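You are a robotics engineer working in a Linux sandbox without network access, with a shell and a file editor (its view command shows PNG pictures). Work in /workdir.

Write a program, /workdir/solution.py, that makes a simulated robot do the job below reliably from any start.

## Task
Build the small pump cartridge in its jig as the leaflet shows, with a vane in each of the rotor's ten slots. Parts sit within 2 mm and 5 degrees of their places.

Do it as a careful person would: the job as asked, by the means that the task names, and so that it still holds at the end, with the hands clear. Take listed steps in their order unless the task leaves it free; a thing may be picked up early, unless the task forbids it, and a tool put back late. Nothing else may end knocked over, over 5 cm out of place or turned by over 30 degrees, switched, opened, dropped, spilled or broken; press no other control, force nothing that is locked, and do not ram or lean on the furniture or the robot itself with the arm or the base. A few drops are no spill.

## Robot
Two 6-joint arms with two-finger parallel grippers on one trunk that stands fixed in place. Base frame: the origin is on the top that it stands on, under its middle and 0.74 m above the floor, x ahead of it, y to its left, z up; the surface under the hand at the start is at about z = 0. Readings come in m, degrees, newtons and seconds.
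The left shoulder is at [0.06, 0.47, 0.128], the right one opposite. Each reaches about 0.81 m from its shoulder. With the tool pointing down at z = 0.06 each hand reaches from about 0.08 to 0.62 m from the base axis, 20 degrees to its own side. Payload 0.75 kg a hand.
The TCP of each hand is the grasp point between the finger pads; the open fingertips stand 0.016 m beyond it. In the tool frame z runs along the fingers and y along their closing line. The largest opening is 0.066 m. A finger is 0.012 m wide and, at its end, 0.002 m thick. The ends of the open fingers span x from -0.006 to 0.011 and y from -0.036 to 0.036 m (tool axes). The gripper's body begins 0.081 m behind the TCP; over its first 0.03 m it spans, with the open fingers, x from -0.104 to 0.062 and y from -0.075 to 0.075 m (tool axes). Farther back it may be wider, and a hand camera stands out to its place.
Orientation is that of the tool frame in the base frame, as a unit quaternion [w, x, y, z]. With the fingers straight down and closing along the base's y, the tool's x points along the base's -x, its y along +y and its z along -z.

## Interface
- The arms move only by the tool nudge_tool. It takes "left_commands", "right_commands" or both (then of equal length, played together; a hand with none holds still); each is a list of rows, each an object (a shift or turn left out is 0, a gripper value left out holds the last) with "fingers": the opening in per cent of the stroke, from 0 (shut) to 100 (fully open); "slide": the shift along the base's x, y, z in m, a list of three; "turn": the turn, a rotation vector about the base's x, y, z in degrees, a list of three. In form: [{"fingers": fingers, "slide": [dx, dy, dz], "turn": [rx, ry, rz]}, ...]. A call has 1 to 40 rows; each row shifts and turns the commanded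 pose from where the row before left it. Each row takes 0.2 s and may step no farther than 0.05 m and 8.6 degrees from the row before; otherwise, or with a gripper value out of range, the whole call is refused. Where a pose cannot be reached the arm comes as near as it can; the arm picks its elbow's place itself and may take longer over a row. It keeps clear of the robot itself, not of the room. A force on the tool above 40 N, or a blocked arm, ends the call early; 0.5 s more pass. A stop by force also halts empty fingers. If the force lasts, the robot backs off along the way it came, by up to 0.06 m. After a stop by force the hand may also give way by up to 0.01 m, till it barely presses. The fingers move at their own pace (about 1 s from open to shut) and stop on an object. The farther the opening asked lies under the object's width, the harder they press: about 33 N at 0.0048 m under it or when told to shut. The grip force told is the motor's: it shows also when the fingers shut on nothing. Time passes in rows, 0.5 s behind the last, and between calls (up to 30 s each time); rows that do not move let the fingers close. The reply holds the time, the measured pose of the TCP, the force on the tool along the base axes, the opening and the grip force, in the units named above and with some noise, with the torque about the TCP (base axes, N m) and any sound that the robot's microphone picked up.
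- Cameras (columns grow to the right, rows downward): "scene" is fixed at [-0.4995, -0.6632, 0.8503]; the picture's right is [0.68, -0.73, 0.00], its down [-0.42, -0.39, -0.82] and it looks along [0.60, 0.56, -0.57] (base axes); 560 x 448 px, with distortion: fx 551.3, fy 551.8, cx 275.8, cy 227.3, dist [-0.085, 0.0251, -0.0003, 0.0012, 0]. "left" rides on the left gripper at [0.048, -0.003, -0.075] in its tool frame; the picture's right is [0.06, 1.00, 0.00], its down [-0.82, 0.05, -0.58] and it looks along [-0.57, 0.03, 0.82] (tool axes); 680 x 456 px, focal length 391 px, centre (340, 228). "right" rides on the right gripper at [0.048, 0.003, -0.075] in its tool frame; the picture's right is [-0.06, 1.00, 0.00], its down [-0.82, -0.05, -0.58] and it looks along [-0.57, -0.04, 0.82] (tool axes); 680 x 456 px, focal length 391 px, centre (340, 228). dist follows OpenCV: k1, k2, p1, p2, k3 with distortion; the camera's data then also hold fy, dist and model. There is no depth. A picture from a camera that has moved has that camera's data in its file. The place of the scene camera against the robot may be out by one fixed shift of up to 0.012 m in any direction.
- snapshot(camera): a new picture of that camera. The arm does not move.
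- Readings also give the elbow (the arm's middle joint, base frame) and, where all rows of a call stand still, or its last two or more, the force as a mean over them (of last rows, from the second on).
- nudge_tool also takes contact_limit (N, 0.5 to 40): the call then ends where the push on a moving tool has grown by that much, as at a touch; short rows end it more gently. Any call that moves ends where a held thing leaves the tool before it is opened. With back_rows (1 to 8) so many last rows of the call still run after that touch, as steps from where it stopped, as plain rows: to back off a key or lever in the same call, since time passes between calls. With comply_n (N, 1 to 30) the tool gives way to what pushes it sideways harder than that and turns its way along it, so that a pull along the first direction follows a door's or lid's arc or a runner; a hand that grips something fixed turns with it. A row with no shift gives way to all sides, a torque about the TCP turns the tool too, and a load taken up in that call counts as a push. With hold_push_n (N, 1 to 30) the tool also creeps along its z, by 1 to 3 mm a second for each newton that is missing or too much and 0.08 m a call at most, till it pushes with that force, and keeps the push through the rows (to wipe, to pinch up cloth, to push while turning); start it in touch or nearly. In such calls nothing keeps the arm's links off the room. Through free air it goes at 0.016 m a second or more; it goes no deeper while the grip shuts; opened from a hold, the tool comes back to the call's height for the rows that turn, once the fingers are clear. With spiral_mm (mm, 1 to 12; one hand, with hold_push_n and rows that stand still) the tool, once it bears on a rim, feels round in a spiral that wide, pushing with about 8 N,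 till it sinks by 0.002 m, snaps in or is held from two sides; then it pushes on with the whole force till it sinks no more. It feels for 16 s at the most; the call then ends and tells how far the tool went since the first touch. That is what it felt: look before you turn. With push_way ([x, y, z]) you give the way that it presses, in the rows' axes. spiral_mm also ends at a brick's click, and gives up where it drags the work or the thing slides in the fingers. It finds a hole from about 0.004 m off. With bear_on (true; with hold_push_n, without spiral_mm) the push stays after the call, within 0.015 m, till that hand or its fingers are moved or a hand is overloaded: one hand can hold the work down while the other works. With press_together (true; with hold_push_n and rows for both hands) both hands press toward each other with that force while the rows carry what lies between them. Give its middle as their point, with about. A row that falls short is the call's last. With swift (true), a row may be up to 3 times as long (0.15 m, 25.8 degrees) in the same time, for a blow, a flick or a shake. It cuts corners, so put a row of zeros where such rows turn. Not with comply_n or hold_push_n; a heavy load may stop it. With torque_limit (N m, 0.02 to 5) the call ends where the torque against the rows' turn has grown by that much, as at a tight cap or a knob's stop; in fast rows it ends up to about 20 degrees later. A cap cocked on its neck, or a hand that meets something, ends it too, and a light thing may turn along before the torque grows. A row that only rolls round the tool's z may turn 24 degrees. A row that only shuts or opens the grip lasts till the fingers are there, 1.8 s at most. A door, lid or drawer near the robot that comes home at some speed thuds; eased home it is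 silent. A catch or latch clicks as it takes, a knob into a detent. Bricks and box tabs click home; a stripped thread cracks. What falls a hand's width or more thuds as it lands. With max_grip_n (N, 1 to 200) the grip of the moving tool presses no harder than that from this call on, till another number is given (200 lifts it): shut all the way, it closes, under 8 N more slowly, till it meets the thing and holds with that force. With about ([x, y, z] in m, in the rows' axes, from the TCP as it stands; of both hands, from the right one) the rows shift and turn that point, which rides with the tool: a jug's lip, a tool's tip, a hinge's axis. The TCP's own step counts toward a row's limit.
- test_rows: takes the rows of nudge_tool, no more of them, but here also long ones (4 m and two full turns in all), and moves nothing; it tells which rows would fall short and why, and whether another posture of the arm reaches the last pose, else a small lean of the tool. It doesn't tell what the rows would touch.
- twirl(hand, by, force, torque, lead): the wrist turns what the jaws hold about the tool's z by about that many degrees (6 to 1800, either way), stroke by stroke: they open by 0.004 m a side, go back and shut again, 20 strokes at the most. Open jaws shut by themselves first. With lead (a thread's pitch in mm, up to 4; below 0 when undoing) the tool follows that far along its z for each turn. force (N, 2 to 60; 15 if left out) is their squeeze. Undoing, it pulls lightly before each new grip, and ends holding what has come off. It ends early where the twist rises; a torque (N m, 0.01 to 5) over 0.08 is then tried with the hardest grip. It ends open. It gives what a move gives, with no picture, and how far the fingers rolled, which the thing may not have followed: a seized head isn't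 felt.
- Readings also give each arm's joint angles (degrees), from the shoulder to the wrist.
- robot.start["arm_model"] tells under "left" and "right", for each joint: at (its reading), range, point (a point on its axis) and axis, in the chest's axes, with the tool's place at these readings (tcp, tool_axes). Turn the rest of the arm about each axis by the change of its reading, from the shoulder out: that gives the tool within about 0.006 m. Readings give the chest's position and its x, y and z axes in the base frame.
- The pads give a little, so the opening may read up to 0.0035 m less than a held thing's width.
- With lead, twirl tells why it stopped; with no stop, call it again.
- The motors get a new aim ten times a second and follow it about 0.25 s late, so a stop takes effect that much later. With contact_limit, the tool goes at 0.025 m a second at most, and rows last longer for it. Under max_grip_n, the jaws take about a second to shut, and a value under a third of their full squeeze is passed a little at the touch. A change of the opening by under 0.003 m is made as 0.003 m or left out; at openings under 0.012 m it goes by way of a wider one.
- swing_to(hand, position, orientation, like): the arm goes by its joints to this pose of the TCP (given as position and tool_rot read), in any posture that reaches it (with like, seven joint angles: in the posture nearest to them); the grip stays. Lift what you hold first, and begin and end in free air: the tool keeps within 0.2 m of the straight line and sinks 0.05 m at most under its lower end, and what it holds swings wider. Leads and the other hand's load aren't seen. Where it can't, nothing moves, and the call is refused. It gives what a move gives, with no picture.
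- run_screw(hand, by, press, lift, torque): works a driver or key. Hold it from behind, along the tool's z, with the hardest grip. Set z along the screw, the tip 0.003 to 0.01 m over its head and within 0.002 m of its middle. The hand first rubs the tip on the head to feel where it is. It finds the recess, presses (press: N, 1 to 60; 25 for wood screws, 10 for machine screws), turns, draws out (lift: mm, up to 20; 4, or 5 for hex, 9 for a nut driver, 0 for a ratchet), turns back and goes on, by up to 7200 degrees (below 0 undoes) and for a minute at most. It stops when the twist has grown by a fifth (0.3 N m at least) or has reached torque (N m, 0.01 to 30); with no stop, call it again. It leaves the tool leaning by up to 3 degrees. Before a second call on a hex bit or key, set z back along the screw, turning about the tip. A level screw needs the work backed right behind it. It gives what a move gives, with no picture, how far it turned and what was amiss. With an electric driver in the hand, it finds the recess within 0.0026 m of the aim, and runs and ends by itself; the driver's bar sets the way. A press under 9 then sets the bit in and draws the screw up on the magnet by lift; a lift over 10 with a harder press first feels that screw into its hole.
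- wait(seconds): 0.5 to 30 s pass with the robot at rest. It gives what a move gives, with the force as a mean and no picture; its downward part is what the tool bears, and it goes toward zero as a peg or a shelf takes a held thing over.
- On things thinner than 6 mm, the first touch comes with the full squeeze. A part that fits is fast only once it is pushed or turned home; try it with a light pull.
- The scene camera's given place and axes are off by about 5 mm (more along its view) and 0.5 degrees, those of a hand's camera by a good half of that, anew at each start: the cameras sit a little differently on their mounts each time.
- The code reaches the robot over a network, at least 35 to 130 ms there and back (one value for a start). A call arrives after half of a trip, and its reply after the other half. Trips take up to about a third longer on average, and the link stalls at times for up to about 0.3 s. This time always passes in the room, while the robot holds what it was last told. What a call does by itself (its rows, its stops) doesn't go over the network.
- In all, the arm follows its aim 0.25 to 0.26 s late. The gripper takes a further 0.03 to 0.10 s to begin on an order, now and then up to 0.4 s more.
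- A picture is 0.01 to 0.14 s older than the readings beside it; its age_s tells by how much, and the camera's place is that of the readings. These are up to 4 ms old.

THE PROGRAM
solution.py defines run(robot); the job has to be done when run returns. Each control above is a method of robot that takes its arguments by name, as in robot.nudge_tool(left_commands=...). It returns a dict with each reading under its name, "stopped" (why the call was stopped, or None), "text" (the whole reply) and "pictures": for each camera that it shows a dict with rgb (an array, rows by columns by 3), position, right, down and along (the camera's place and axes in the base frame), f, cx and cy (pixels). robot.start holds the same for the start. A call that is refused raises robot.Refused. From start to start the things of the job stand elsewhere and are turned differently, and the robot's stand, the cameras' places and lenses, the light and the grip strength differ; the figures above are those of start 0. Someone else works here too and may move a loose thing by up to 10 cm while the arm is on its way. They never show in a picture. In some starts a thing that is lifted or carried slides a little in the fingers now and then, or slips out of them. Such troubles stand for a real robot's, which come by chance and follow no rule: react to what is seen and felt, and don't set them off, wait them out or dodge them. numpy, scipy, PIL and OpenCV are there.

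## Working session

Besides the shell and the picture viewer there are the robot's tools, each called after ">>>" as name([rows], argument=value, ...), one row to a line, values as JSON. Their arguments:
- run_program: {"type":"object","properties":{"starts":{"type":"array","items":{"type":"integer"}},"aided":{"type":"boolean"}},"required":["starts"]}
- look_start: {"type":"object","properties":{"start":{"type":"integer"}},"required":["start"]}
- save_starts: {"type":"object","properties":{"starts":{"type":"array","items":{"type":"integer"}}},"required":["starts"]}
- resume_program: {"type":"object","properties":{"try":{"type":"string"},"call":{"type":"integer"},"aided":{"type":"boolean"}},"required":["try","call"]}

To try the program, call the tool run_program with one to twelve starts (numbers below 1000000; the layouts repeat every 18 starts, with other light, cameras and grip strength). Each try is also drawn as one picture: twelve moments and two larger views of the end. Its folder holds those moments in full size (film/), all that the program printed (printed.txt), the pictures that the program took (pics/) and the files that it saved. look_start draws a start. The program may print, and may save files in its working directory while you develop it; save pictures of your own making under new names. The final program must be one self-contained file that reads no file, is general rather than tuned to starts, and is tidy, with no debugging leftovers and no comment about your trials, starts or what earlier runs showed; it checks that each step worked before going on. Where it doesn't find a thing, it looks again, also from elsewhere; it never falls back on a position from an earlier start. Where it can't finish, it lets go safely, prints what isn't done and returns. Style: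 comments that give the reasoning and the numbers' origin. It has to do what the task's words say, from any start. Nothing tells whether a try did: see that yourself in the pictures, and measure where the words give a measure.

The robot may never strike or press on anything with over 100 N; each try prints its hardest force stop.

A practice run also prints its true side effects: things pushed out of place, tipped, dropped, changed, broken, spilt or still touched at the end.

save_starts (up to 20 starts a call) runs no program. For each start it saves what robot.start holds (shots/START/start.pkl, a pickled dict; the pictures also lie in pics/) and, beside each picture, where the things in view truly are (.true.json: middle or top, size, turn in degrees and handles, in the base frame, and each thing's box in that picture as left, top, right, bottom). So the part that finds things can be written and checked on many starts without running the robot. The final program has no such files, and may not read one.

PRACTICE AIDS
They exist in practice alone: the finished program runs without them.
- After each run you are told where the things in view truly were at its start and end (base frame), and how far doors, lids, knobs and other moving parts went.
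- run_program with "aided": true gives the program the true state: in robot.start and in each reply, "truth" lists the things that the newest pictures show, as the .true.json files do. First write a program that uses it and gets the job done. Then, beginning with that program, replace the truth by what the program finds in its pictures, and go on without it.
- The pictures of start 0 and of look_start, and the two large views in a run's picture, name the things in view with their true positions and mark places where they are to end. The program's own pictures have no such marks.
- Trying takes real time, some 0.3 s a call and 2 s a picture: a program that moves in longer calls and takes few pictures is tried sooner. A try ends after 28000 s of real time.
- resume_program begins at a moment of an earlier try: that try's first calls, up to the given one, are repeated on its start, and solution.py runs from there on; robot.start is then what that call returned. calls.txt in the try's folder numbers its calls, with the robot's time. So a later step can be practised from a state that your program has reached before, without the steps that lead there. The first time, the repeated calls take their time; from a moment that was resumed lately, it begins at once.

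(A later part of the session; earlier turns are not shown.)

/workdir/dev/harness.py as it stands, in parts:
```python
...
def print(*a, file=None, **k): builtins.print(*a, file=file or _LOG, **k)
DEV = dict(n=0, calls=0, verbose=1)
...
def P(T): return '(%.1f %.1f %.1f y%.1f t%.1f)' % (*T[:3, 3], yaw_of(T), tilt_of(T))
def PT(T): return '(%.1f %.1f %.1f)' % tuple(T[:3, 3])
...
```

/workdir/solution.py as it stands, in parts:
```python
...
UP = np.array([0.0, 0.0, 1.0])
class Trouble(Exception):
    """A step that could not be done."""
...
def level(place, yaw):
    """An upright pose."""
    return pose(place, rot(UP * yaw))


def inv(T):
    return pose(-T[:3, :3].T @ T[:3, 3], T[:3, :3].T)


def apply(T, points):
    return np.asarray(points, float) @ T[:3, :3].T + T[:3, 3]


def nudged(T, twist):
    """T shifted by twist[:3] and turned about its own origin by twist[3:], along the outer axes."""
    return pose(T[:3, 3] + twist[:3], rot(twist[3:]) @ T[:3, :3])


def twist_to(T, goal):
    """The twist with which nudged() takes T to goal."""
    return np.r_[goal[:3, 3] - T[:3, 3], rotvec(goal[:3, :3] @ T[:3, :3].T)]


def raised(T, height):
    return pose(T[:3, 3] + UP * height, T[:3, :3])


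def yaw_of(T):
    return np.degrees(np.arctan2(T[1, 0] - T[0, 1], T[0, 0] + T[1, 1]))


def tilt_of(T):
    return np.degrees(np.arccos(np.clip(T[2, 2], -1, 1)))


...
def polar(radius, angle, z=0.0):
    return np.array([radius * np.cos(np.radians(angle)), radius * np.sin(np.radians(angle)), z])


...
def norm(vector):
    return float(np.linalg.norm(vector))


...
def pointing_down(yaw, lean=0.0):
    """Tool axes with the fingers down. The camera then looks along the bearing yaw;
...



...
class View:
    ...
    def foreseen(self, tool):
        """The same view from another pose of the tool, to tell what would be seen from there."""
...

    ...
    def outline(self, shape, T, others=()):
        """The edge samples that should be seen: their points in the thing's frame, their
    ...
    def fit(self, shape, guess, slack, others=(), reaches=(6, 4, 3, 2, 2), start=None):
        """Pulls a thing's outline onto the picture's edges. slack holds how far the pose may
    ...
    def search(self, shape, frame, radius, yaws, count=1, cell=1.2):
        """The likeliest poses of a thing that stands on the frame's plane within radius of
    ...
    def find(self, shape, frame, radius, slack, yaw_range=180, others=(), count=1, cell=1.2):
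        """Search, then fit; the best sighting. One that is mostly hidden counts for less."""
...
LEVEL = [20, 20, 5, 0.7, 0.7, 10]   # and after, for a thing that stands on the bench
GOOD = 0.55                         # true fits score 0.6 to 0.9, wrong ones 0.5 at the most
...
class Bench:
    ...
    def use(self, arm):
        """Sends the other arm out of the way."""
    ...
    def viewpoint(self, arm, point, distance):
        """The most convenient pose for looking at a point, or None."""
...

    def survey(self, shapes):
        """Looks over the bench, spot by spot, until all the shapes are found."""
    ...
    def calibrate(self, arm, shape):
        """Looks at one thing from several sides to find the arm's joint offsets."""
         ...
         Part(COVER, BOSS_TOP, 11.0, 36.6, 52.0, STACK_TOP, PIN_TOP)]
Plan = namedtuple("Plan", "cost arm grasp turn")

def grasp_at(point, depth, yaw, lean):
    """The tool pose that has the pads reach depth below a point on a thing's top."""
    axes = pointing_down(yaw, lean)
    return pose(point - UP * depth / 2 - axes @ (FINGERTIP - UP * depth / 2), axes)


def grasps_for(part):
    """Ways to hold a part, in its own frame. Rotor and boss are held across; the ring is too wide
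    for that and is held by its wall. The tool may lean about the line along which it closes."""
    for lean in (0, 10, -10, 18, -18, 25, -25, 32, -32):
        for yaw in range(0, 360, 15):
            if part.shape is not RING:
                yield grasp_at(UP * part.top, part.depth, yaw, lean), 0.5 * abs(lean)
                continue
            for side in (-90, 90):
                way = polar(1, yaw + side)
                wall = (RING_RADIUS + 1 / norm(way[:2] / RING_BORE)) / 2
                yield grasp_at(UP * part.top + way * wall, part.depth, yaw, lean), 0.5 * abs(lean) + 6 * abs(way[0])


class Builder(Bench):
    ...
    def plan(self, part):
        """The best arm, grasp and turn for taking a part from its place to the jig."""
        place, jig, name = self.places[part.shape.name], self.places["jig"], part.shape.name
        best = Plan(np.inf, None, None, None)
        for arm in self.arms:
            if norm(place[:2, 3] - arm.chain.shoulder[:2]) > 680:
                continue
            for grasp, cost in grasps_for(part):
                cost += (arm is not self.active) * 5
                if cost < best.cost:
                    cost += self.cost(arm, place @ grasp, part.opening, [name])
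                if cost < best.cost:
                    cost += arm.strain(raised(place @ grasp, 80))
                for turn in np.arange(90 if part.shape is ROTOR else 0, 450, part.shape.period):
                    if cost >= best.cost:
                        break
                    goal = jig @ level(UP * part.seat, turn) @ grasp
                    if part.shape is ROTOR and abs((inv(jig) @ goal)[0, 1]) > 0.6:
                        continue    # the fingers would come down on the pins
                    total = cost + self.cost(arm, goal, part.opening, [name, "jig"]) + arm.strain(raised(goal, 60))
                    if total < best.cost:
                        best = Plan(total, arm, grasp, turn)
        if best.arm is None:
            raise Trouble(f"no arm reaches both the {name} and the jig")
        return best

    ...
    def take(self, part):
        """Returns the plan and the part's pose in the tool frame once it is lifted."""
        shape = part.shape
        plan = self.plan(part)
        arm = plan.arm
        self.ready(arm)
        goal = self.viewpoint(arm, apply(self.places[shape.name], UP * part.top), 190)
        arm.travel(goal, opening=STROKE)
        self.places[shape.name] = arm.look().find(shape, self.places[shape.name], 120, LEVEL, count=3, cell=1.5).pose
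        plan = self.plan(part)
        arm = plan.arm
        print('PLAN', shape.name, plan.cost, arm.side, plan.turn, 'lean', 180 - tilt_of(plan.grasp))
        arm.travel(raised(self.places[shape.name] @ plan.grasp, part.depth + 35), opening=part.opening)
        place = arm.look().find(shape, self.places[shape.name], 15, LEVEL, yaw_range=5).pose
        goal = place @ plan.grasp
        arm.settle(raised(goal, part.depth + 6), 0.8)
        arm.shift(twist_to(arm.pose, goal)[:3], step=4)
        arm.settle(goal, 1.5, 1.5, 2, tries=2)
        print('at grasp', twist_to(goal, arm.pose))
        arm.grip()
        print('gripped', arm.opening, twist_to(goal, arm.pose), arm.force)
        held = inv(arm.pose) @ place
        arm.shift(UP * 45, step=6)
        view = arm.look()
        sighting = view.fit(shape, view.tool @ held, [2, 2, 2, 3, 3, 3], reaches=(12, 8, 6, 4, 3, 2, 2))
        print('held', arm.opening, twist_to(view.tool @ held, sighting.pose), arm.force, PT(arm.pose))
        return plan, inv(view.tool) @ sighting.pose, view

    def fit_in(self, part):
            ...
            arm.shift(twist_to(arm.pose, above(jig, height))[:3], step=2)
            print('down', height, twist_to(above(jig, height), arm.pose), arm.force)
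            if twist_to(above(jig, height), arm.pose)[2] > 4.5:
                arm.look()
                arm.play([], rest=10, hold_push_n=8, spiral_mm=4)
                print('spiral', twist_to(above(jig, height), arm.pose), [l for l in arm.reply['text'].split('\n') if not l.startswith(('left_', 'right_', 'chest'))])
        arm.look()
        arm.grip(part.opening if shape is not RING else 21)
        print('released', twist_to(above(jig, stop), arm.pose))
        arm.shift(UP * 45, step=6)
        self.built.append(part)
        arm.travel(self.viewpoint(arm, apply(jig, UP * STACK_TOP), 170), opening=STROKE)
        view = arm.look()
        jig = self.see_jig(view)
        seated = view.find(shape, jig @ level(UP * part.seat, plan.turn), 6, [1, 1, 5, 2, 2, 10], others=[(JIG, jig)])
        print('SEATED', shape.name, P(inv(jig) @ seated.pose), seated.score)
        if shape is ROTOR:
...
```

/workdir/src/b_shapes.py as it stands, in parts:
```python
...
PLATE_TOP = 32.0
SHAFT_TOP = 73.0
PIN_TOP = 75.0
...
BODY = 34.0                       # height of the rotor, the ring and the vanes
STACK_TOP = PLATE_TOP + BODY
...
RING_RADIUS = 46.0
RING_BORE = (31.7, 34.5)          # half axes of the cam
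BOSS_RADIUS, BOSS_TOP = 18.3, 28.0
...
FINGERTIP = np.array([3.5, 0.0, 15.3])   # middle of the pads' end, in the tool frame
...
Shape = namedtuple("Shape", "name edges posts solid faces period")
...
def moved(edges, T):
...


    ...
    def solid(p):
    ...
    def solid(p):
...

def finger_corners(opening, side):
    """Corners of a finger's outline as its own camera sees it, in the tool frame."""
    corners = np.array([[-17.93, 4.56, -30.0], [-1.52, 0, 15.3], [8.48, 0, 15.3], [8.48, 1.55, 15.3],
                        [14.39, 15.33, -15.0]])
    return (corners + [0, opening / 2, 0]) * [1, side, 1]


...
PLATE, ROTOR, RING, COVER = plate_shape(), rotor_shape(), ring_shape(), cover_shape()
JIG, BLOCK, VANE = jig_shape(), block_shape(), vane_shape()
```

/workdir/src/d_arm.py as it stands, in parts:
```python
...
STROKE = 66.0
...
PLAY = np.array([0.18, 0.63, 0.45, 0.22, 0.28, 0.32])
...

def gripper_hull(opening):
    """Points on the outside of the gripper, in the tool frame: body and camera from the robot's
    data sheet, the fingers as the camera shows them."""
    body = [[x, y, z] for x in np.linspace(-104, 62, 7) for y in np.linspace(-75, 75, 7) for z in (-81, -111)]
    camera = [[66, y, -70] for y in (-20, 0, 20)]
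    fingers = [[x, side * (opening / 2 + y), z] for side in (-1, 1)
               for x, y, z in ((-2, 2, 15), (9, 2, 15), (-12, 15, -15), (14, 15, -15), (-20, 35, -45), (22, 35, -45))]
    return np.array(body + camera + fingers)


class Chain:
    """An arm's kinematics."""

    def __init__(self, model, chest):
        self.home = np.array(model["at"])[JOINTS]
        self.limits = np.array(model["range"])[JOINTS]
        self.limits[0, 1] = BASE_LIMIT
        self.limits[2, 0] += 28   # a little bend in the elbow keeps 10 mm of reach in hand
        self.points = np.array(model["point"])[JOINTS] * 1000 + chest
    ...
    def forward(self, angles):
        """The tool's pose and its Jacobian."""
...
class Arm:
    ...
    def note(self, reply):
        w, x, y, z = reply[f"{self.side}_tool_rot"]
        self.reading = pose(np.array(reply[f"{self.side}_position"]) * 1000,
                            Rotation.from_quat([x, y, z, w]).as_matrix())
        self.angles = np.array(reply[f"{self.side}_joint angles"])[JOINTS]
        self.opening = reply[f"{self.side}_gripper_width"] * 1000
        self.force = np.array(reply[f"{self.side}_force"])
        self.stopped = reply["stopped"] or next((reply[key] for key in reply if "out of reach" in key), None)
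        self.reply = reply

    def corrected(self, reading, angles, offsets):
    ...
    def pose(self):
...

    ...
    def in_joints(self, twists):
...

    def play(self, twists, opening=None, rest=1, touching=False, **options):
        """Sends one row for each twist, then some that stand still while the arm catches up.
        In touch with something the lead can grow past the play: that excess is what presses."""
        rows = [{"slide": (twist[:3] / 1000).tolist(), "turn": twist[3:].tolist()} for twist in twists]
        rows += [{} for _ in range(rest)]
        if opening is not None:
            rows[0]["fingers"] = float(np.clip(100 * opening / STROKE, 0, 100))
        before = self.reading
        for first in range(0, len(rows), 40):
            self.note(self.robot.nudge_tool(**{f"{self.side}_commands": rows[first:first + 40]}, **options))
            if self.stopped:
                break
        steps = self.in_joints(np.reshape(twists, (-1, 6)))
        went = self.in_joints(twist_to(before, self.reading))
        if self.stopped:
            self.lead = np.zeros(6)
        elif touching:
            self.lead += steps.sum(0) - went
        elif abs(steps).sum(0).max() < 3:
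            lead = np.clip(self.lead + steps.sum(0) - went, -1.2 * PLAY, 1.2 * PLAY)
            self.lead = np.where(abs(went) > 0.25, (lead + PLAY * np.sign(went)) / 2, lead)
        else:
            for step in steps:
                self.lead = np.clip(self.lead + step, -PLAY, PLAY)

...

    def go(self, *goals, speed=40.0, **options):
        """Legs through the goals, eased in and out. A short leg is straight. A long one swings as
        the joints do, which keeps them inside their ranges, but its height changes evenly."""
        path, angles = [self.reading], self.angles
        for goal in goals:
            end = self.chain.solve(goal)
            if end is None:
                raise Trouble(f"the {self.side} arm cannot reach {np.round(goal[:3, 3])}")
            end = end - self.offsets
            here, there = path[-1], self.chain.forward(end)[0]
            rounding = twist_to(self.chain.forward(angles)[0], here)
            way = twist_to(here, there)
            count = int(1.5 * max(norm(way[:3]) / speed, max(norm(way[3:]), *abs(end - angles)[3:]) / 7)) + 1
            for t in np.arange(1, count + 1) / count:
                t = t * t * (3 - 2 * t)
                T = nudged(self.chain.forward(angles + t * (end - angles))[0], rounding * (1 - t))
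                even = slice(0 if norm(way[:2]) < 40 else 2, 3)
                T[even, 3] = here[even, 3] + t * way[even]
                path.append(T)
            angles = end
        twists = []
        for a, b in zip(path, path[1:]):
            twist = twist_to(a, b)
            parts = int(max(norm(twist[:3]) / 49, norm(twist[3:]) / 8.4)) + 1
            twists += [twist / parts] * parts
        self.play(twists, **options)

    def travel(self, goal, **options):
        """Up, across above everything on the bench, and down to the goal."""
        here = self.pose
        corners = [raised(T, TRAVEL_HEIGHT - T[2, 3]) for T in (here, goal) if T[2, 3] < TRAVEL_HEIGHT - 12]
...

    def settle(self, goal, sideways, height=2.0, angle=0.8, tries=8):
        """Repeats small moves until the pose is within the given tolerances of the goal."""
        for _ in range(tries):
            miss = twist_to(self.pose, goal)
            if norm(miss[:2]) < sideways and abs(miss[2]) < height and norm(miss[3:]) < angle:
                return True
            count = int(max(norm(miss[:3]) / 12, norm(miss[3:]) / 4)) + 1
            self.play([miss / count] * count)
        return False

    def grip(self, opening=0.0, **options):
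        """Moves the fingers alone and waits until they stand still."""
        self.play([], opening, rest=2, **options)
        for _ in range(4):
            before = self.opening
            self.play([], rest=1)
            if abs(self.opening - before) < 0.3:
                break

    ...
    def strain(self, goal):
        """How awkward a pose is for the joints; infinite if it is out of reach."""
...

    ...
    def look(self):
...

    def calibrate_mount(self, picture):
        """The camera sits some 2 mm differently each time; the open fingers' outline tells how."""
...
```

```bash
cd /workdir
cat > dev/build.sh <<'EOF'
#!/bin/sh
# build.sh            -> final program;  build.sh dev [extra.py] -> with the harness
cd /workdir
if [ "$1" = dev ]; then shift; cat src/*.py dev/harness.py "$@" > solution.py; else cat src/*.py | grep -v '#D$' > solution.py; fi
python3 -c "compile(open('solution.py').read(),'s','exec')"
EOF
python3 - <<'EOF'
p='src/d_arm.py';s=open(p).read()
old=s[s.index("def gripper_hull"):s.index("class Chain:")]
new='''def gripper_hull(opening):
    """Points on the outside of the gripper, in the tool frame, as the other hand's camera shows it."""
    rail = [[x, y, -81] for x in (-22, 22) for y in np.linspace(-75, 75, 7)]
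    bracket = [[x, y, -102] for x in (-104, -75, -45) for y in (-40, 0, 40)]
    camera = [[x, y, z] for x, z in ((44, -68), (64, -80)) for y in (-15, 15)]
    fingers = [[x, side * (opening / 2 + y), z] for side in (-1, 1)
               for x, y, z in ((-2, 2, 15), (9, 2, 15), (-12, 15, -15), (14, 15, -15), (-20, 35, -45), (22, 35, -45))]
    return np.array(rail + bracket + camera + fingers)


'''
s=s.replace(old,new)
old=s[s.index("    def play(self"):s.index("    def go(self")]
new='''    def play(self, twists, opening=None, rest=1, **options):
        """Sends one row for each twist, then some that stand still while the arm catches up."""
        rows = [{"slide": (twist[:3] / 1000).tolist(), "turn": twist[3:].tolist()} for twist in twists]
        rows += [{} for _ in range(rest)]
        if opening is not None:
            rows[0]["fingers"] = float(np.clip(100 * opening / STROKE, 0, 100))
        before = self.reading
        for first in range(0, len(rows), 40):
            self.note(self.robot.nudge_tool(**{f"{self.side}_commands": rows[first:first + 40]}, **options))
            if self.stopped:
                break
        self.track_lead(self.in_joints(np.reshape(twists, (-1, 6))), self.in_joints(twist_to(before, self.reading)))

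    def track_lead(self, steps, went):
        """Over a short move the readings tell the lead; over a long one the sag changes too much."""
        if self.stopped:
            self.lead = np.zeros(6)
        elif abs(steps).sum(0).max() < 3:
            lead = np.clip(self.lead + steps.sum(0) - went, -1.2 * PLAY, 1.2 * PLAY)
            self.lead = np.where(abs(went) > 0.25, (lead + PLAY * np.sign(went)) / 2, lead)
        else:
            for step in steps:
                self.lead = np.clip(self.lead + step, -PLAY, PLAY)

    def slack(self, twist):
        """The row that takes up the play of those joints that the twist is going to move."""
        wanted = self.in_joints(twist)
        way = np.sign(wanted)
        missing = way * np.maximum(PLAY - way * self.lead, 0) * np.minimum(abs(wanted) / 0.12, 1)
        return self.chain.forward(self.angles)[1] @ missing

    def creep(self, twist, step=3.0, **options):
        """A short, straight move, slow enough for the arm not to swing on at its end."""
        count = int(max(norm(twist[:3]) / step, norm(twist[3:]) / 3)) + 1
        self.play([self.slack(twist)] + [twist / count] * count, **options)

    def lift(self, height):
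        self.creep(np.r_[UP * height, 0, 0, 0], step=6)

    def come_down(self, goal, tolerance, tries=6):
        """Steps down to a pose, correcting sideways on the way. Turning back up would cost the
        shoulder's whole play and shake the rest, so the pose may end a little low."""
        for _ in range(tries):
            miss = twist_to(self.pose, goal)
            if norm(miss[:2]) < tolerance and miss[2] > -1.5 and norm(miss[3:]) < 1:
                break
            miss[2] = min(0.0, miss[2] if miss[2] > -4 else 0.75 * miss[2])
            self.creep(miss)

'''
s=s.replace(old,new)
old=s[s.index("    def settle(self"):s.index("    def grip(self")]
s=s.replace(old,'')
s=s.replace('''        self.play(twists, **options)

    def travel''','''        self.play(twists, **options)
        if self.stopped:
            raise Trouble(f"the {self.side} arm did not get there: {self.stopped}")

    def travel''')
s=s.replace("        self.reply = reply\n","        self.reply = reply  #D\n")
open(p,'w').write(s)

p='src/b_shapes.py';s=open(p).read()
s=s.replace('''def finger_corners(''','''def combined(bodies):
    """One shape for upright bodies (shape, pose) that sit on each other, the uppermost last."""
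    edges = np.vstack([moved(shape.edges, T) for shape, T in bodies])
    posts = [(*apply(T, [x, y, 0])[:2], radius, low + T[2, 3], high + T[2, 3])
             for shape, T in bodies for x, y, radius, low, high in shape.posts]
    top, seat = bodies[-1]
    return Shape("jig", edges, posts, lambda p: np.any([shape.solid(apply(inv(T), p)) for shape, T in bodies], 0),
                 tuple(z + seat[2, 3] for z in top.faces), 180)


def finger_corners(''')
open(p,'w').write(s)
EOF
cat > src/f_parts.py <<'EOF'

# ---------------------------------------------------------------- putting one thing into another

PUSH = 7.0      # how far the command goes below a rim; the arm presses with about 1 N for each mm
ENTERED = 3.5   # sunk this far below the rim, a thing is in: heights are seen to about 1 mm


def grasp_at(point, depth, yaw, lean):
    """The tool pose that has the pads reach depth below a point on a thing's top."""
    axes = pointing_down(yaw, lean)
    return pose(point - UP * depth / 2 - axes @ (FINGERTIP - UP * depth / 2), axes)


def feel_in(arm, rim, spots):
    """Lowers the held thing to the tool pose rim, where it meets its hole. Each move scatters by
    about 0.6 mm, so where it stays on the edge it is slid over the spots (shifts from rim) under
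    a light push. Returns whether it went in."""
    arm.come_down(raised(rim, 3), 0.6)
    print('  entry', twist_to(rim, arm.pose))  #D
    height = arm.pose[2, 3]
    arm.creep(twist_to(arm.pose, raised(rim, -PUSH)), step=1.5)
    command = rim[2, 3] - PUSH
    for spot in spots:
        for _ in range(3):
            height = arm.pose[2, 3]
            print('  feel', spot, twist_to(rim, arm.pose), arm.force)  #D
            if height < rim[2, 3] - ENTERED:
                return True
            miss = np.r_[spot + (rim - arm.pose)[:2, 3], 0, 0, 0, 0]
            if norm(miss) < 0.35:
                break
            way = miss + arm.slack(miss)
            way[2] = min(0.0, height - PUSH - command)
            command += way[2]
            count = int(norm(way[:3]) / 0.6) + 1
            arm.play([way / count] * count)
    return arm.pose[2, 3] < rim[2, 3] - ENTERED


def sink(arm, height):
    """Lets the tool down to a height, or until it bears on something, and returns how far it
    stays above. A slight rocking keeps a close fit from wedging."""
    command = arm.pose[2, 3]
    for attempt in range(5):
        left = arm.pose[2, 3] - height
        print('  sink', round(left, 1), round(command - height, 1), PT(arm.pose), arm.force)  #D
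        way = min(left, 14.0, command - arm.pose[2, 3] + 14)
        if left < 1 or way < 1:
            break
        count = int(way / 1.5) + 1
        rocking = [np.r_[0, 0, 0, polar(0.6 * (attempt > 1), 90 * row)] for row in range(4 * (count // 4))]
        rocking += [np.zeros(6)] * (count % 4)
        arm.play([np.r_[-UP * way / count, 0, 0, 0] + rock for rock in rocking])
        command -= way
    return arm.pose[2, 3] - height


# ---------------------------------------------------------------- rotor, ring and cover

# depth: how far the fingertips reach below the gripped top; opening: that of the fingers before;
# seat: height of its underside when built in; entry: the height at which it first meets the jig;
# drop: how far it slides on its own, as the finger in the ring's bore cannot pass the rotor
Part = namedtuple("Part", "shape top depth opening seat entry drop")
PARTS = [Part(ROTOR, BODY, 18.0, STROKE, PLATE_TOP, SHAFT_TOP - 2, 0.0),
         Part(RING, BODY, 13.0, 30.0, PLATE_TOP, PIN_TOP, 15.0),
         Part(COVER, BOSS_TOP, 11.0, 52.0, STACK_TOP, PIN_TOP, 0.0)]
Plan = namedtuple("Plan", "cost arm grasp turn")
IN_HAND = [2, 2, 2, 3, 3, 3]
WIDE = (16, 12, 8, 6, 4, 3, 2, 2)
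# The pins' chamfers catch a hole from 1.2 mm off, so spots 1.5 mm apart leave no gap.
ROUND_SPOTS = [np.zeros(2)] + [polar(1.5, angle)[:2] for angle in range(0, 360, 60)]


def grasps_for(part):
    """Ways to hold a part, in its own frame. Rotor and boss are held across; the ring is too wide
    for that and is held by its wall. The tool may lean about the line along which it closes."""
    for lean in (0, 10, -10, 18, -18, 25, -25, 32, -32):
        for yaw in range(0, 360, 15):
            if part.shape is not RING:
                yield grasp_at(UP * part.top, part.depth, yaw, lean), 0.5 * abs(lean)
                continue
            for side in (-90, 90):
                way = polar(1, yaw + side)
                wall = (RING_RADIUS + 1 / norm(way[:2] / RING_BORE)) / 2
                yield grasp_at(UP * part.top + way * wall, part.depth, yaw, lean), 0.5 * abs(lean) + 6 * abs(way[0])


class Builder(Bench):

    def __init__(self, robot):
        super().__init__(robot)
        self.built = {}     # name: the part's shape and its pose on the plate

    def stack(self, without=None):
        """The plate with what is already built on it."""
        return combined([(PLATE, np.eye(4))] + [body for name, body in self.built.items() if name != without])

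    def ready(self, arm):
        self.use(arm)
        if not arm.calibrated:
            self.calibrate(arm, self.stack() if self.built else JIG)

    def see_jig(self, view, others=(), shape=None):
        """Renews the jig's place from a view, if that shows it well."""
        shape, jig = shape or self.stack(), self.places["jig"]
        upright = level(jig[:3, 3], yaw_of(jig))
        sighting = view.fit(shape, upright, [5, 5, 4, 0.7, 0.7, 1.5], others, WIDE)
        if sighting.score < GOOD:
            sighting = max(sighting, view.find(shape, upright, 20, [5, 5, 4, 0.7, 0.7, 1.5], 4, others, count=3),
                           key=lambda s: s.score)
        if sighting.score > 0.45 and sighting.seen > 50:
            self.places["jig"] = sighting.pose
            return True
        return False

    def plan(self, part):
        """The best arm, grasp and turn for taking a part from its place to the jig."""
        place, jig, name = self.places[part.shape.name], self.places["jig"], part.shape.name
        best = Plan(np.inf, None, None, None)
        for arm in self.arms:
            if norm(place[:2, 3] - arm.chain.shoulder[:2]) > 680:
                continue
            for grasp, cost in grasps_for(part):
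                cost += (arm is not self.active) * 5
                if cost < best.cost:
                    cost += self.cost(arm, place @ grasp, part.opening, [name])
                if cost < best.cost:
                    cost += arm.strain(raised(place @ grasp, 80))
                for turn in np.arange(90 if part.shape is ROTOR else 0, 450, part.shape.period):
                    if cost >= best.cost:
                        break
                    goal = jig @ level(UP * part.seat, turn) @ grasp
                    if part.shape is ROTOR and abs((inv(jig) @ goal)[0, 1]) > 0.6:
                        continue    # the fingers would come down on the pins
                    total = cost + self.cost(arm, goal, part.opening, [name, "jig"]) + arm.strain(raised(goal, 60))
                    if total < best.cost:
                        best = Plan(total, arm, grasp, turn)
        if best.arm is None:
            raise Trouble(f"no arm reaches both the {name} and the jig")
        return best

    def take(self, part):
        """Returns the plan and the part's pose in the tool frame once it is lifted."""
        shape = part.shape
        arm = self.plan(part).arm
        self.ready(arm)
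        arm.travel(self.viewpoint(arm, apply(self.places[shape.name], UP * part.top), 190), opening=STROKE)
        self.places[shape.name] = arm.look().find(shape, self.places[shape.name], 120, LEVEL, count=3, cell=1.5).pose
        plan = self.plan(part)
        arm = plan.arm
        print('PLAN', shape.name, plan.cost, arm.side, plan.turn, 'lean', 180 - tilt_of(plan.grasp))  #D
        arm.travel(raised(self.places[shape.name] @ plan.grasp, part.depth + 35), opening=part.opening)
        place = arm.look().find(shape, self.places[shape.name], 15, LEVEL, yaw_range=5).pose
        goal = place @ plan.grasp
        arm.come_down(raised(goal, part.depth + 5), 0.8)
        arm.come_down(goal, 1.5, tries=3)
        print('at grasp', twist_to(goal, arm.pose))  #D
        arm.grip()
        print('gripped', arm.opening, twist_to(goal, arm.pose), arm.force)  #D
        held = inv(arm.pose) @ place
        arm.lift(45)
        return plan, held

    def fit_in(self, part):
        plan, held = self.take(part)
        arm, shape = plan.arm, part.shape
        del self.places[shape.name]

        def above(height):
            return raised(self.places["jig"] @ level(UP * part.entry, plan.turn) @ inv(held), height - part.entry)

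        def blindness(T):
            seen = view.foreseen(T).outline(self.stack(), self.places["jig"], [(shape, T @ held)])[0]
            return self.cost(arm, T) - min(len(seen), 200) / 2 + 0.5 * norm(T[:2, 3] - above(0)[:2, 3])
        view = arm.look()
        for attempt in range(4):
            aside = min((nudged(above(PIN_TOP + 25), np.r_[polar(far, angle), 0, 0, 0]) for far in (45, 70, 100)
                         for angle in range(0, 360, 30)), key=blindness)
            for goal in (aside, None):
                if goal is not None:
                    arm.travel(goal)
                else:
                    arm.go(above(PIN_TOP + 22), speed=15)
                    arm.come_down(above(part.entry + 10), 1.5, tries=2)
                view = arm.look()
                sighting = view.fit(shape, view.tool @ held, IN_HAND, reaches=WIDE)
                print('held', arm.opening, twist_to(view.tool @ held, sighting.pose))  #D
                held = inv(view.tool) @ sighting.pose
                self.see_jig(view, [(shape, sighting.pose)])
            if feel_in(arm, above(part.entry), ROUND_SPOTS):
                break
            arm.lift(30)
        else:
            raise Trouble(f"the {shape.name} does not go in")
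        sink(arm, above(part.seat + (part.drop or -3))[2, 3])
        arm.look()  #D
        arm.grip(part.opening if shape is not RING else 22)
        print('released', twist_to(above(part.seat), arm.pose))  #D
        arm.lift(45)
        self.built[shape.name] = (shape, level(UP * part.seat, plan.turn))
        arm.travel(self.viewpoint(arm, apply(self.places["jig"], UP * STACK_TOP), 170), opening=STROKE)
        view = arm.look()
        self.see_jig(view, [(shape, self.places["jig"] @ self.built[shape.name][1])], self.stack(shape.name))
        jig = self.places["jig"]
        seated = view.find(shape, jig @ self.built[shape.name][1], 4, [0.5, 0.5, 5, 2, 2, 10], others=[(self.stack(shape.name), jig)])
        print('SEATED', shape.name, P(inv(jig) @ seated.pose), seated.score)  #D
        if shape is ROTOR:
            self.built[shape.name] = (shape, level(UP * part.seat, yaw_of(inv(jig) @ seated.pose)))
EOF
cat > dev/x6.py <<'EOF'

def run(robot):
    b=Builder(robot)
    try:
        for a in b.arms: a.calibrate_mount(robot.start['pictures'][a.side])
        DEV['verbose']=0
        b.survey([JIG,ROTOR,RING,COVER,BLOCK]);print({k:P(v) for k,v in b.places.items()})
        b.ready(b.plan(PARTS[0]).arm)
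        DEV['verbose']=1
        for part in PARTS: b.fit_in(part)
        print('time',b.active.reply['time_s'],time.process_time())
    except Exception: print(traceback.format_exc())
EOF
dev/build.sh dev dev/x6.py; cat dev/t3.py dev/layouts.py
```

```text
from lib import *
from layouts import layout
class R: start=pickle.load(open('/workdir/shots/0/start.pkl','rb'))
JIGS={4:(270,0),10:(220,-50),16:(170,0)}
def bench(s,cls=None):
    d,V=layout(s);b=(cls or Builder)(R);b.active=b.arms[0]
    for k,n in(('jig','outlet plate'),('rotor','slotted rotor'),('ring','small cam ring'),('cover','inlet cover'),('block','vane block')):
        if n in d: b.places[k]=level(np.r_[d[n]['centre'][:2],0]*1000,d[n]['yaw']+(0 if k=='rotor' else 90))
    if s in JIGS: b.places['jig']=level((*JIGS[s],0),0)
    if s==16: b.places['block']=level((79,-150,0),6)
    return b
if __name__=='__main__':
  for s in range(18):
    b=bench(s);out=[];t=time.time()
    for p in PARTS:
        try:
            pl=b.plan(p);G=b.places[p.shape.name]@pl.grasp;out.append('%s %s c%.0f lean%.0f'%(p.shape.name,pl.arm.side,pl.cost,np.degrees(np.arcsin(-G[2,0]))))
        except Trouble as e: out.append(str(e))
        del b.places[p.shape.name]
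    print(s,' | '.join(out),'%.1fs'%(time.time()-t))
import json,glob
def layout(s):
    d={};V=[]
    for f in sorted(glob.glob(f'/workdir/shots/{s}/**/*.true.json',recursive=True)):
        for t in json.load(open(f))['things']:
            if t['name']=='small vane':
                if t['centre'] not in [v['centre'] for v in V]: V.append(t)
            else: d[t['name']]=t
    return d,V
if __name__=='__main__':
    for s in range(18):
        d,V=layout(s)
        print(s,' | '.join(f"{k.split()[-1]} {int(1000*v['centre'][0])},{int(1000*v['centre'][1])} {v.get('yaw'):.0f}" for k,v in sorted(d.items())),len(V))
```

>>> run_program(starts=[0,6,16])

```text
start 0: the program ran to its end; ended at 280 s after 183 calls; force stops 0; side effects: none; picture: runs/018_start0/film.png
truly, at the start (base frame, m): slotted rotor middle [0.333, 0.179, 0.017], turned 109.0 degrees; small cam ring middle [0.122, 0.123, 0.017], turned 135.0 degrees; inlet cover middle [0.39, 0.047, 0.014], turned 22.0 degrees; small vane middle [0.156, -0.067, 0.021], turned 19.0 degrees; small vane middle [0.166, -0.096, 0.021], turned 19.0 degrees; small vane middle [0.175, -0.124, 0.021], turned 19.0 degrees; small vane middle [0.185, -0.152, 0.021], turned 19.0 degrees; small vane middle [0.195, -0.181, 0.021], turned 19.0 degrees; small vane middle [0.192, -0.055, 0.021], turned 19.0 degrees; small vane middle [0.201, -0.083, 0.021], turned 19.0 degrees; small vane middle [0.211, -0.112, 0.021], turned 19.0 degrees; small vane middle [0.221, -0.14, 0.021], turned 19.0 degrees; small vane middle [0.231, -0.168, 0.021], turned 19.0 degrees; outlet plate middle [0.27, 0.05, 0.041], turned -90.0 degrees; leaflet middle [0.573, 0.087, 0.133], turned -91.0 degrees; vane block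 middle [0.193, -0.118, 0.008], turned -71.0 degrees
truly, at the end (base frame, m): small cam ring middle [0.27, 0.05, 0.049], turned 89.0 degrees; inlet cover middle [0.27, 0.05, 0.08], turned 89.0 degrees; small vane middle [0.156, -0.067, 0.021], turned 19.0 degrees; small vane middle [0.166, -0.096, 0.021], turned 19.0 degrees; small vane middle [0.175, -0.124, 0.021], turned 19.0 degrees; small vane middle [0.185, -0.152, 0.021], turned 19.0 degrees; small vane middle [0.195, -0.181, 0.021], turned 19.0 degrees; small vane middle [0.192, -0.055, 0.021], turned 19.0 degrees; small vane middle [0.201, -0.083, 0.021], turned 19.0 degrees; small vane middle [0.211, -0.112, 0.021], turned 19.0 degrees; small vane middle [0.221, -0.14, 0.021], turned 19.0 degrees; small vane middle [0.231, -0.168, 0.021], turned 19.0 degrees; outlet plate middle [0.27, 0.05, 0.041], turned -91.0 degrees; vane block middle [0.193, -0.118, 0.008], turned -71.0 degrees; leaflet middle [0.573, 0.087, 0.133], turned -91.0 degrees; box of nitrile gloves middle [0.62, -0.48, 0.033], turned -98.0 degrees

start 6: the program ran to its end; ended at 296 s after 181 calls; force stops 0; side effects: none; picture: runs/018_start6/film.png
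truly, at the start (base frame, m): slotted rotor middle [0.291, 0.164, 0.017], turned -179.0 degrees; small cam ring middle [0.256, 0.321, 0.017], turned -69.0 degrees; inlet cover middle [0.421, 0.179, 0.014], turned 174.0 degrees; small vane middle [0.171, -0.055, 0.021], turned -38.0 degrees; small vane middle [0.134, -0.102, 0.021], turned -38.0 degrees; small vane middle [0.115, -0.125, 0.021], turned -38.0 degrees; small vane middle [0.096, -0.149, 0.021], turned -38.0 degrees; small vane middle [0.182, -0.102, 0.021], turned -38.0 degrees; outlet plate middle [0.27, 0.05, 0.041], turned -90.0 degrees; leaflet middle [0.604, -0.055, 0.133], turned -91.0 degrees; vane block middle [0.148, -0.114, 0.008], turned -128.0 degrees; box of nitrile gloves middle [0.62, -0.48, 0.033], turned -98.0 degrees
truly, at the end (base frame, m): small cam ring middle [0.27, 0.05, 0.049], turned -89.0 degrees; inlet cover middle [0.27, 0.05, 0.08], turned -90.0 degrees; small vane middle [0.171, -0.055, 0.021], turned -38.0 degrees; small vane middle [0.134, -0.102, 0.021], turned -38.0 degrees; small vane middle [0.115, -0.125, 0.021], turned -38.0 degrees; small vane middle [0.201, -0.078, 0.021], turned -38.0 degrees; small vane middle [0.182, -0.102, 0.021], turned -38.0 degrees; small vane middle [0.163, -0.125, 0.021], turned -38.0 degrees; small vane middle [0.145, -0.149, 0.021], turned -38.0 degrees; small vane middle [0.126, -0.172, 0.021], turned -38.0 degrees; outlet plate middle [0.27, 0.05, 0.041], turned -89.0 degrees; vane block middle [0.148, -0.114, 0.008], turned -128.0 degrees; leaflet middle [0.604, -0.055, 0.133], turned -91.0 degrees; box of nitrile gloves middle [0.62, -0.48, 0.033], turned -98.0 degrees

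start 16: the program ran to its end; ended at 131 s after 76 calls; force stops 0; side effects: vc rotor is still touched; picture: runs/018_start16/film.png
truly, at the start (base frame, m): slotted rotor middle [0.309, 0.013, 0.017], turned 10.0 degrees; small cam ring middle [0.293, 0.378, 0.017], turned -160.0 degrees; inlet cover middle [0.26, 0.134, 0.014], turned -101.0 degrees; small vane middle [0.054, -0.092, 0.021], turned 6.0 degrees; small vane middle [0.057, -0.122, 0.021], turned 6.0 degrees; small vane middle [0.06, -0.152, 0.021], turned 6.0 degrees; small vane middle [0.064, -0.182, 0.021], turned 6.0 degrees; small vane middle [0.067, -0.211, 0.021], turned 6.0 degrees; small vane middle [0.092, -0.088, 0.021], turned 6.0 degrees; small vane middle [0.095, -0.118, 0.021], turned 6.0 degrees; small vane middle [0.098, -0.148, 0.021], turned 6.0 degrees; small vane middle [0.101, -0.178, 0.021], turned 6.0 degrees; small vane middle [0.104, -0.207, 0.021], turned 6.0 degrees; lid middle [0.52, 0.56, 0.153], turned -80.0 degrees; penetrating oil can middle [0.52, 0.56, 0.081], turned -80.0 degrees; box of nitrile gloves middle [0.52, -0.53, 0.033], turned -98.0 degrees
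truly, at the end (base frame, m): slotted rotor middle [0.212, 0.063, 0.154], turned 53.0 degrees; small cam ring middle [0.293, 0.378, 0.017], turned -160.0 degrees; inlet cover middle [0.26, 0.134, 0.014], turned -101.0 degrees; small vane middle [0.054, -0.092, 0.021], turned 6.0 degrees; small vane middle [0.057, -0.122, 0.021], turned 6.0 degrees; small vane middle [0.06, -0.152, 0.021], turned 6.0 degrees; small vane middle [0.064, -0.182, 0.021], turned 6.0 degrees; small vane middle [0.067, -0.211, 0.021], turned 6.0 degrees; small vane middle [0.092, -0.088, 0.021], turned 6.0 degrees; small vane middle [0.095, -0.118, 0.021], turned 6.0 degrees; small vane middle [0.098, -0.148, 0.021], turned 6.0 degrees; small vane middle [0.101, -0.178, 0.021], turned 6.0 degrees; small vane middle [0.104, -0.207, 0.021], turned 6.0 degrees; outlet plate middle [0.17, 0.0, 0.041], turned -90.0 degrees; leaflet middle [0.484, -0.061, 0.133], turned -90.0 degrees; vane block middle [0.079, -0.15, 0.008], turned -84.0 degrees
```

```bash
cd /workdir && cut -c1-170 runs/018_start0/log.txt; echo; cut -c1-170 runs/018_start6/log.txt | grep -v sink; tail -n 12 runs/018_start16/log.txt | cut -c1-400
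```

```text
 v0 fit fingers (0.6 -0.4 -0.4 y-0.1 t0.2) sc 0.96 n114
 v0 fit fingers (-1.0 3.6 3.6 y-0.1 t0.2) sc 0.95 n114
{'mast': '(0.0 0.0 0.0 y0.0 t0.0)', 'jig': '(263.7 64.0 -0.0 y0.2 t0.0)', 'rotor': '(328.6 194.1 -0.0 y1.6 t0.0)', 'cover': '(384.5 61.9 -0.0 y-67.8 t0.0)', 'ring': '(116
 v15 find rotor (342.6 180.0 1.7 y1.7 t0.5) sc 0.75 n290
PLAN rotor 8.530094530940506 left 414.0 lean 0.0
 v16 find rotor (343.4 180.2 3.5 y1.5 t1.0) sc 0.74 n286
at grasp [-0.1  -0.31  1.03 -0.34 -0.23  0.06]
gripped 61.5 [ 0.   -0.12  0.92 -0.34 -0.23  0.06] [ 2.7 -1.6  6.4]
 v18 fit rotor (287.1 147.9 111.8 y53.7 t2.0) sc 0.66 n267
held 61.5 [ 0.28 -0.21 -1.49 -0.5   0.82 -0.48]
 v18 fit jig (279.3 51.1 2.7 y0.3 t0.3) sc 0.94 n176
 v19 fit rotor (278.7 51.1 82.2 y55.2 t1.2) sc 0.64 n265
held 61.5 [ 0.05  0.07  0.11  0.1  -1.27  0.81]
 v19 fit jig (279.6 51.1 2.3 y0.3 t0.3) sc 0.89 n82
  entry [-0.27 -0.03 -0.4  -0.03  0.05 -0.2 ]
  feel [0. 0.] [ 0.65 -0.07 -7.81  0.08 -0.06  0.13] [ 0.1 -0.9 -2.1]
  sink 34.2 34.2 (283.9 49.9 99.1) [ 0.1 -0.9 -2.1]
  sink 20.6 20.2 (283.7 50.1 85.4) [ 1.3 -1.3 -1.6]
  sink 7.4 6.6 (283.9 49.9 72.3) [-0.3  0.6 -1.8]
  sink 1.8 -0.9 (283.9 49.9 66.7) [ 2.4 -4.7  7.2]
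  sink 1.7 -2.7 (283.9 49.9 66.6) [ 1.2 -3.8  9.9]
released [ 0.33 -0.21 -1.21  0.08  0.18  0.17]
 v21 fit jig (279.1 51.2 2.6 y0.0 t0.3) sc 0.82 n251
 v21 find rotor (278.8 50.7 35.1 y54.1 t0.4) sc 0.76 n284
SEATED rotor (-0.3 -0.3 32.4 y54.0 t0.3) 0.7584639541426302
 v22 find ring (132.0 121.5 0.1 y44.4 t0.5) sc 0.73 n301
PLAN ring 17.656283147561 left 360 lean 18.0
 v23 find ring (132.6 121.8 0.4 y45.5 t0.5) sc 0.77 n146
at grasp [ 0.39  0.39  0.19 -0.01  0.07  0.27]
gripped 12.3 [ 0.3   0.79 -0.32 -0.22  0.03 -0.48] [-1.3  3.6  5. ]
 v25 fit ring (277.8 114.5 109.7 y0.9 t4.1) sc 0.61 n103
held 12.3 [-0.12 -0.73 -1.08 -1.77  0.69  0.39]
 v25 fit jig (280.2 49.8 1.3 y-0.1 t0.3) sc 0.66 n161
 v26 fit ring (279.2 50.3 78.8 y-0.5 t0.3) sc 0.60 n103
held 12.3 [ 0.23 -0.15 -0.11 -0.32 -0.14 -0.24]
 v26 fit jig (280.4 50.3 0.3 y0.1 t1.0) sc 0.64 n128
  entry [-0.59  0.    4.43 -0.12 -0.05  0.01]
  feel [0. 0.] [ 0.31  0.38 -4.86 -0.33 -0.17  0.01] [ 2.  -3.9 -5.8]
  sink 23.1 23.1 (279.2 11.7 107.3) [ 2.  -3.9 -5.8]
  sink 12.5 9.1 (279.3 11.6 96.7) [ 2.3 -5.  -3.6]
  sink 5.6 -1.5 (279.1 11.4 89.8) [ 1.8 -2.7 -1. ]
  sink -2.6 -7.0 (279.2 11.3 81.6) [ 4.1 -4.7 -1.4]
released [-3.83 -3.86 12.87 -1.38 -0.19 -0.95]
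 v28 fit jig (278.8 50.5 1.6 y-3.4 t0.9) sc 0.72 n368
 v28 find ring (279.8 50.9 33.4 y-0.4 t1.2) sc 0.51 n275
SEATED ring (0.6 0.1 31.8 y3.0 t1.4) 0.5107394830746665
 v29 find cover (400.8 49.2 1.8 y-68.2 t0.3) sc 0.76 n301
PLAN cover 23.60205097255233 left 0 lean 0.0
 v30 find cover (401.1 49.0 1.9 y-68.3 t0.5) sc 0.67 n250
at grasp [ 0.08 -0.82  0.28 -0.08 -0.05 -0.02]
gripped 37.199999999999996 [ 0.67 -0.45 -0.6  -0.09 -0.27 -0.26] [ 7.7 -9.1  0.5]
 v32 fit cover (325.4 26.1 108.2 y-3.6 t4.0) sc 0.58 n203
held 37.199999999999996 [ 0.2  -0.13 -0.41 -0.15  0.09  0.18]
 v32 fit jig (280.0 52.1 2.0 y-3.2 t0.4) sc 0.53 n206
 v32 find jig (280.6 51.7 2.9 y-1.8 t0.3) sc 0.49 n199
 v33 fit cover (280.2 50.2 91.6 y-3.0 t0.3) sc 0.57 n203
held 37.199999999999996 [ 0.02 -0.04 -0.03 -0.07 -0.03  0.02]
 v33 fit jig (277.6 49.5 6.1 y-5.2 t0.8) sc 0.00 n0
 v33 find jig (261.9 49.9 1.7 y0.8 t0.1) sc 0.60 n17
  entry [ 0.05 -0.4   0.64  0.2  -0.2  -0.37]
  feel [0. 0.] [ 0.49  0.12 -1.3  -0.67 -0.04 -0.02] [ 1.5 -2.8 11. ]
  feel [0. 0.] [ 0.49  0.11 -1.4  -0.68 -0.03  0.03] [ 2.1 -1.3 13. ]
  feel [0. 0.] [ 0.49  0.11 -1.4  -0.68 -0.03  0.03] [ 1.7 -0.6 11.3]
  feel [1.5 0. ] [ 0.4   0.39 -1.51 -1.28 -0.36  0.12] [ 1.9 -2.  12.9]
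  feel [1.5 0. ] [-0.   -0.56 -9.65 -0.27 -0.06  0.37] [-6.1 11.2 -4.4]
  sink 2.3 2.3 (278.7 48.3 99.4) [-6.1 11.2 -4.4]
  sink 2.2 0.0 (278.7 48.2 99.3) [-4.4  7.3  0.6]
  sink 2.0 -2.2 (278.7 48.1 99.1) [-3.8  4.8  2.6]
  sink 1.9 -4.3 (278.8 48.0 98.9) [-3.6  4.8  6.7]
  sink 1.9 -6.1 (278.7 48.3 98.9) [-2.6  3.9 12.4]
released [-0.2  -0.67 -1.03 -0.58  0.03  0.12]
 v35 fit jig (279.4 52.0 1.6 y-3.2 t0.1) sc 0.13 n49
 v35 find jig (281.6 66.8 -1.5 y-6.5 t0.0) sc 0.15 n131
 v35 find cover (279.6 51.4 67.3 y-0.6 t0.6) sc 0.74 n307
SEATED cover (-0.5 -0.2 65.3 y2.6 t0.4) 0.7382953732366436
time 280.1 13.783734076

 v0 fit fingers (-1.8 -1.2 -1.3 y0.3 t0.3) sc 0.95 n114
 v0 fit fingers (0.8 2.0 -1.3 y-0.2 t0.1) sc 0.96 n114
{'mast': '(0.0 0.0 0.0 y0.0 t0.0)', 'jig': '(272.6 60.4 0.0 y-0.7 t0.0)', 'rotor': '(296.2 174.4 0.0 y0.8 t0.0)', 'cover': '(426.6 187.6 0.0 y82.8 t0.0)', 'ring': '(257.8
 v15 find rotor (294.9 162.6 1.4 y1.2 t0.1) sc 0.78 n291
PLAN rotor 5.71079966436013 left 342.0 lean 0.0
 v16 find rotor (294.9 162.4 2.2 y1.2 t0.5) sc 0.72 n285
at grasp [-0.63  0.41 -1.33 -0.26  0.29 -0.26]
gripped 61.6 [-0.53  0.31 -1.55 -0.11  0.23 -0.27] [ 0.4 -0.7  5.6]
 v18 fit rotor (242.5 106.3 117.4 y-17.0 t1.9) sc 0.70 n261
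held 61.6 [-0.31  0.6  -0.78  0.6  -0.43  0.86]
 v18 fit jig (273.6 49.5 2.8 y0.0 t0.2) sc 0.89 n161
 v19 fit rotor (273.6 50.5 82.4 y-18.4 t1.1) sc 0.63 n262
held 61.6 [-0.13 -0.08 -0.01  0.02  1.01 -0.69]
 v19 fit jig (273.1 48.9 2.4 y0.1 t0.3) sc 0.89 n93
  entry [-0.21  0.51  3.11 -0.07 -0.25 -0.21]
  feel [0. 0.] [-0.27 -0.32 -4.87 -0.54 -0.24  0.17] [ 0.2 -1.3 -1.8]
released [-0.21 -0.02 -1.32 -0.81 -0.08  0.7 ]
 v21 fit jig (273.2 48.7 3.2 y0.1 t0.2) sc 0.85 n244
 v21 find rotor (273.2 48.3 35.2 y-17.4 t0.5) sc 0.76 n288
SEATED rotor (-0.0 -0.3 32.0 y-17.5 t0.4) 0.758952433073834
 v22 find ring (260.7 319.5 1.6 y21.0 t0.5) sc 0.74 n307
PLAN ring 10.614141224436938 left 0 lean 0.0
 v23 find ring (260.8 319.3 1.4 y20.4 t0.1) sc 0.75 n208
at grasp [ 0.6  -0.63  0.26 -0.2  -0.21 -0.03]
gripped 12.0 [ 1.29 -0.84  0.16 -0.2  -0.2  -0.03] [-5.1  4.   0.4]
 v25 fit ring (277.6 94.6 99.8 y-0.4 t0.6) sc 0.61 n131
held 12.1 [-0.45 -0.96 -0.2   0.53 -0.04 -0.53]
 v25 fit jig (274.0 49.3 2.4 y0.1 t0.3) sc 0.77 n236
 v26 fit ring (273.8 47.9 88.4 y-0.2 t0.2) sc 0.65 n128
held 12.1 [ 0.08  0.03 -0.02  0.06 -0.11 -0.52]
 v26 fit jig (274.3 49.1 2.5 y0.7 t0.5) sc 0.74 n169
  entry [ 0.32  1.11  0.04  0.4  -0.18 -0.35]
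  feel [0. 0.] [ 0.16 -0.49 -2.81 -0.18  0.04 -0.  ] [0.2 1.7 2.6]
  feel [0. 0.] [ -0.09  -0.12 -11.57  -0.86  -0.2    0.02] [ 1.  -1.7 -4.7]
released [-0.62 -0.16 15.65 -1.42 -0.56  0.05]
 v28 fit jig (272.3 47.8 2.0 y0.7 t1.1) sc 0.76 n368
 v28 find ring (272.7 49.2 33.6 y0.7 t1.0) sc 0.63 n261
SEATED ring (0.0 1.0 31.7 y0.1 t0.4) 0.6291639359258829
 v29 find cover (425.0 177.1 2.0 y83.8 t0.5) sc 0.70 n318
PLAN cover 40.91876165144091 left 180 lean 8.537736562175269e-07
 v30 find cover (424.9 177.1 1.7 y83.8 t0.4) sc 0.67 n252
at grasp [ 0.2  -0.54  1.31 -0.21 -0.21  0.06]
gripped 37.199999999999996 [ 0.3  -0.44  0.91 -0.21 -0.21  0.06] [ 1.6 -0.7  7.2]
 v32 fit cover (340.5 80.1 117.8 y-179.7 t3.5) sc 0.56 n221
held 37.199999999999996 [ 0.78 -0.11 -1.27 -0.11 -0.25 -0.24]
 v32 fit jig (274.2 48.6 2.2 y0.1 t0.7) sc 0.77 n298
 v33 fit cover (272.7 48.3 84.4 y-179.7 t0.8) sc 0.60 n221
held 37.199999999999996 [-0.    0.   -0.01  0.01 -0.02  0.1 ]
 v33 fit jig (274.2 47.2 8.0 y-1.3 t0.6) sc 0.00 n0
 v33 find jig (263.3 37.3 2.8 y0.1 t0.2) sc 0.56 n36
  entry [ 0.01  0.23  2.63 -0.16 -0.29  0.35]
  feel [0. 0.] [-0.04  0.8  -5.43 -0.75 -0.13 -0.05] [ 1.8 -4.6 -4.3]
released [ 0.39  0.68 -1.31 -1.07 -0.18 -0.61]
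 v35 fit jig (273.1 49.7 2.7 y0.4 t0.1) sc 0.33 n61
 v35 find jig (275.6 49.2 1.8 y-4.3 t0.1) sc 0.44 n59
 v35 find cover (273.3 49.3 68.2 y-179.5 t0.7) sc 0.76 n305
SEATED cover (-0.2 1.2 66.0 y-179.6 t0.8) 0.7584555413985243
time 295.4 11.796860458
    for part in PARTS: b.fit_in(part)
                       ~~~~~~~~^^^^^^
  File "solution.py", line 987, in fit_in
    arm.travel(goal)
    ~~~~~~~~~~^^^^^^
  File "solution.py", line 651, in travel
    self.go(*[T for T in corners if self.chain.solve(T) is not None], goal, **options)
    ~~~~~~~^^^^^^^^^^^^^^^^^^^^^^^^^^^^^^^^^^^^^^^^^^^^^^^^^^^^^^^^^^^^^^^^^^^^^^^^^^^
  File "solution.py", line 643, in go
    raise Trouble(f"the {self.side} arm did not get there: {self.stopped}")
<run_path>.Trouble: the right arm did not get there: row 14 (row 14: the arm is stretched; short by 0.004 m and 1.0 degrees)
```

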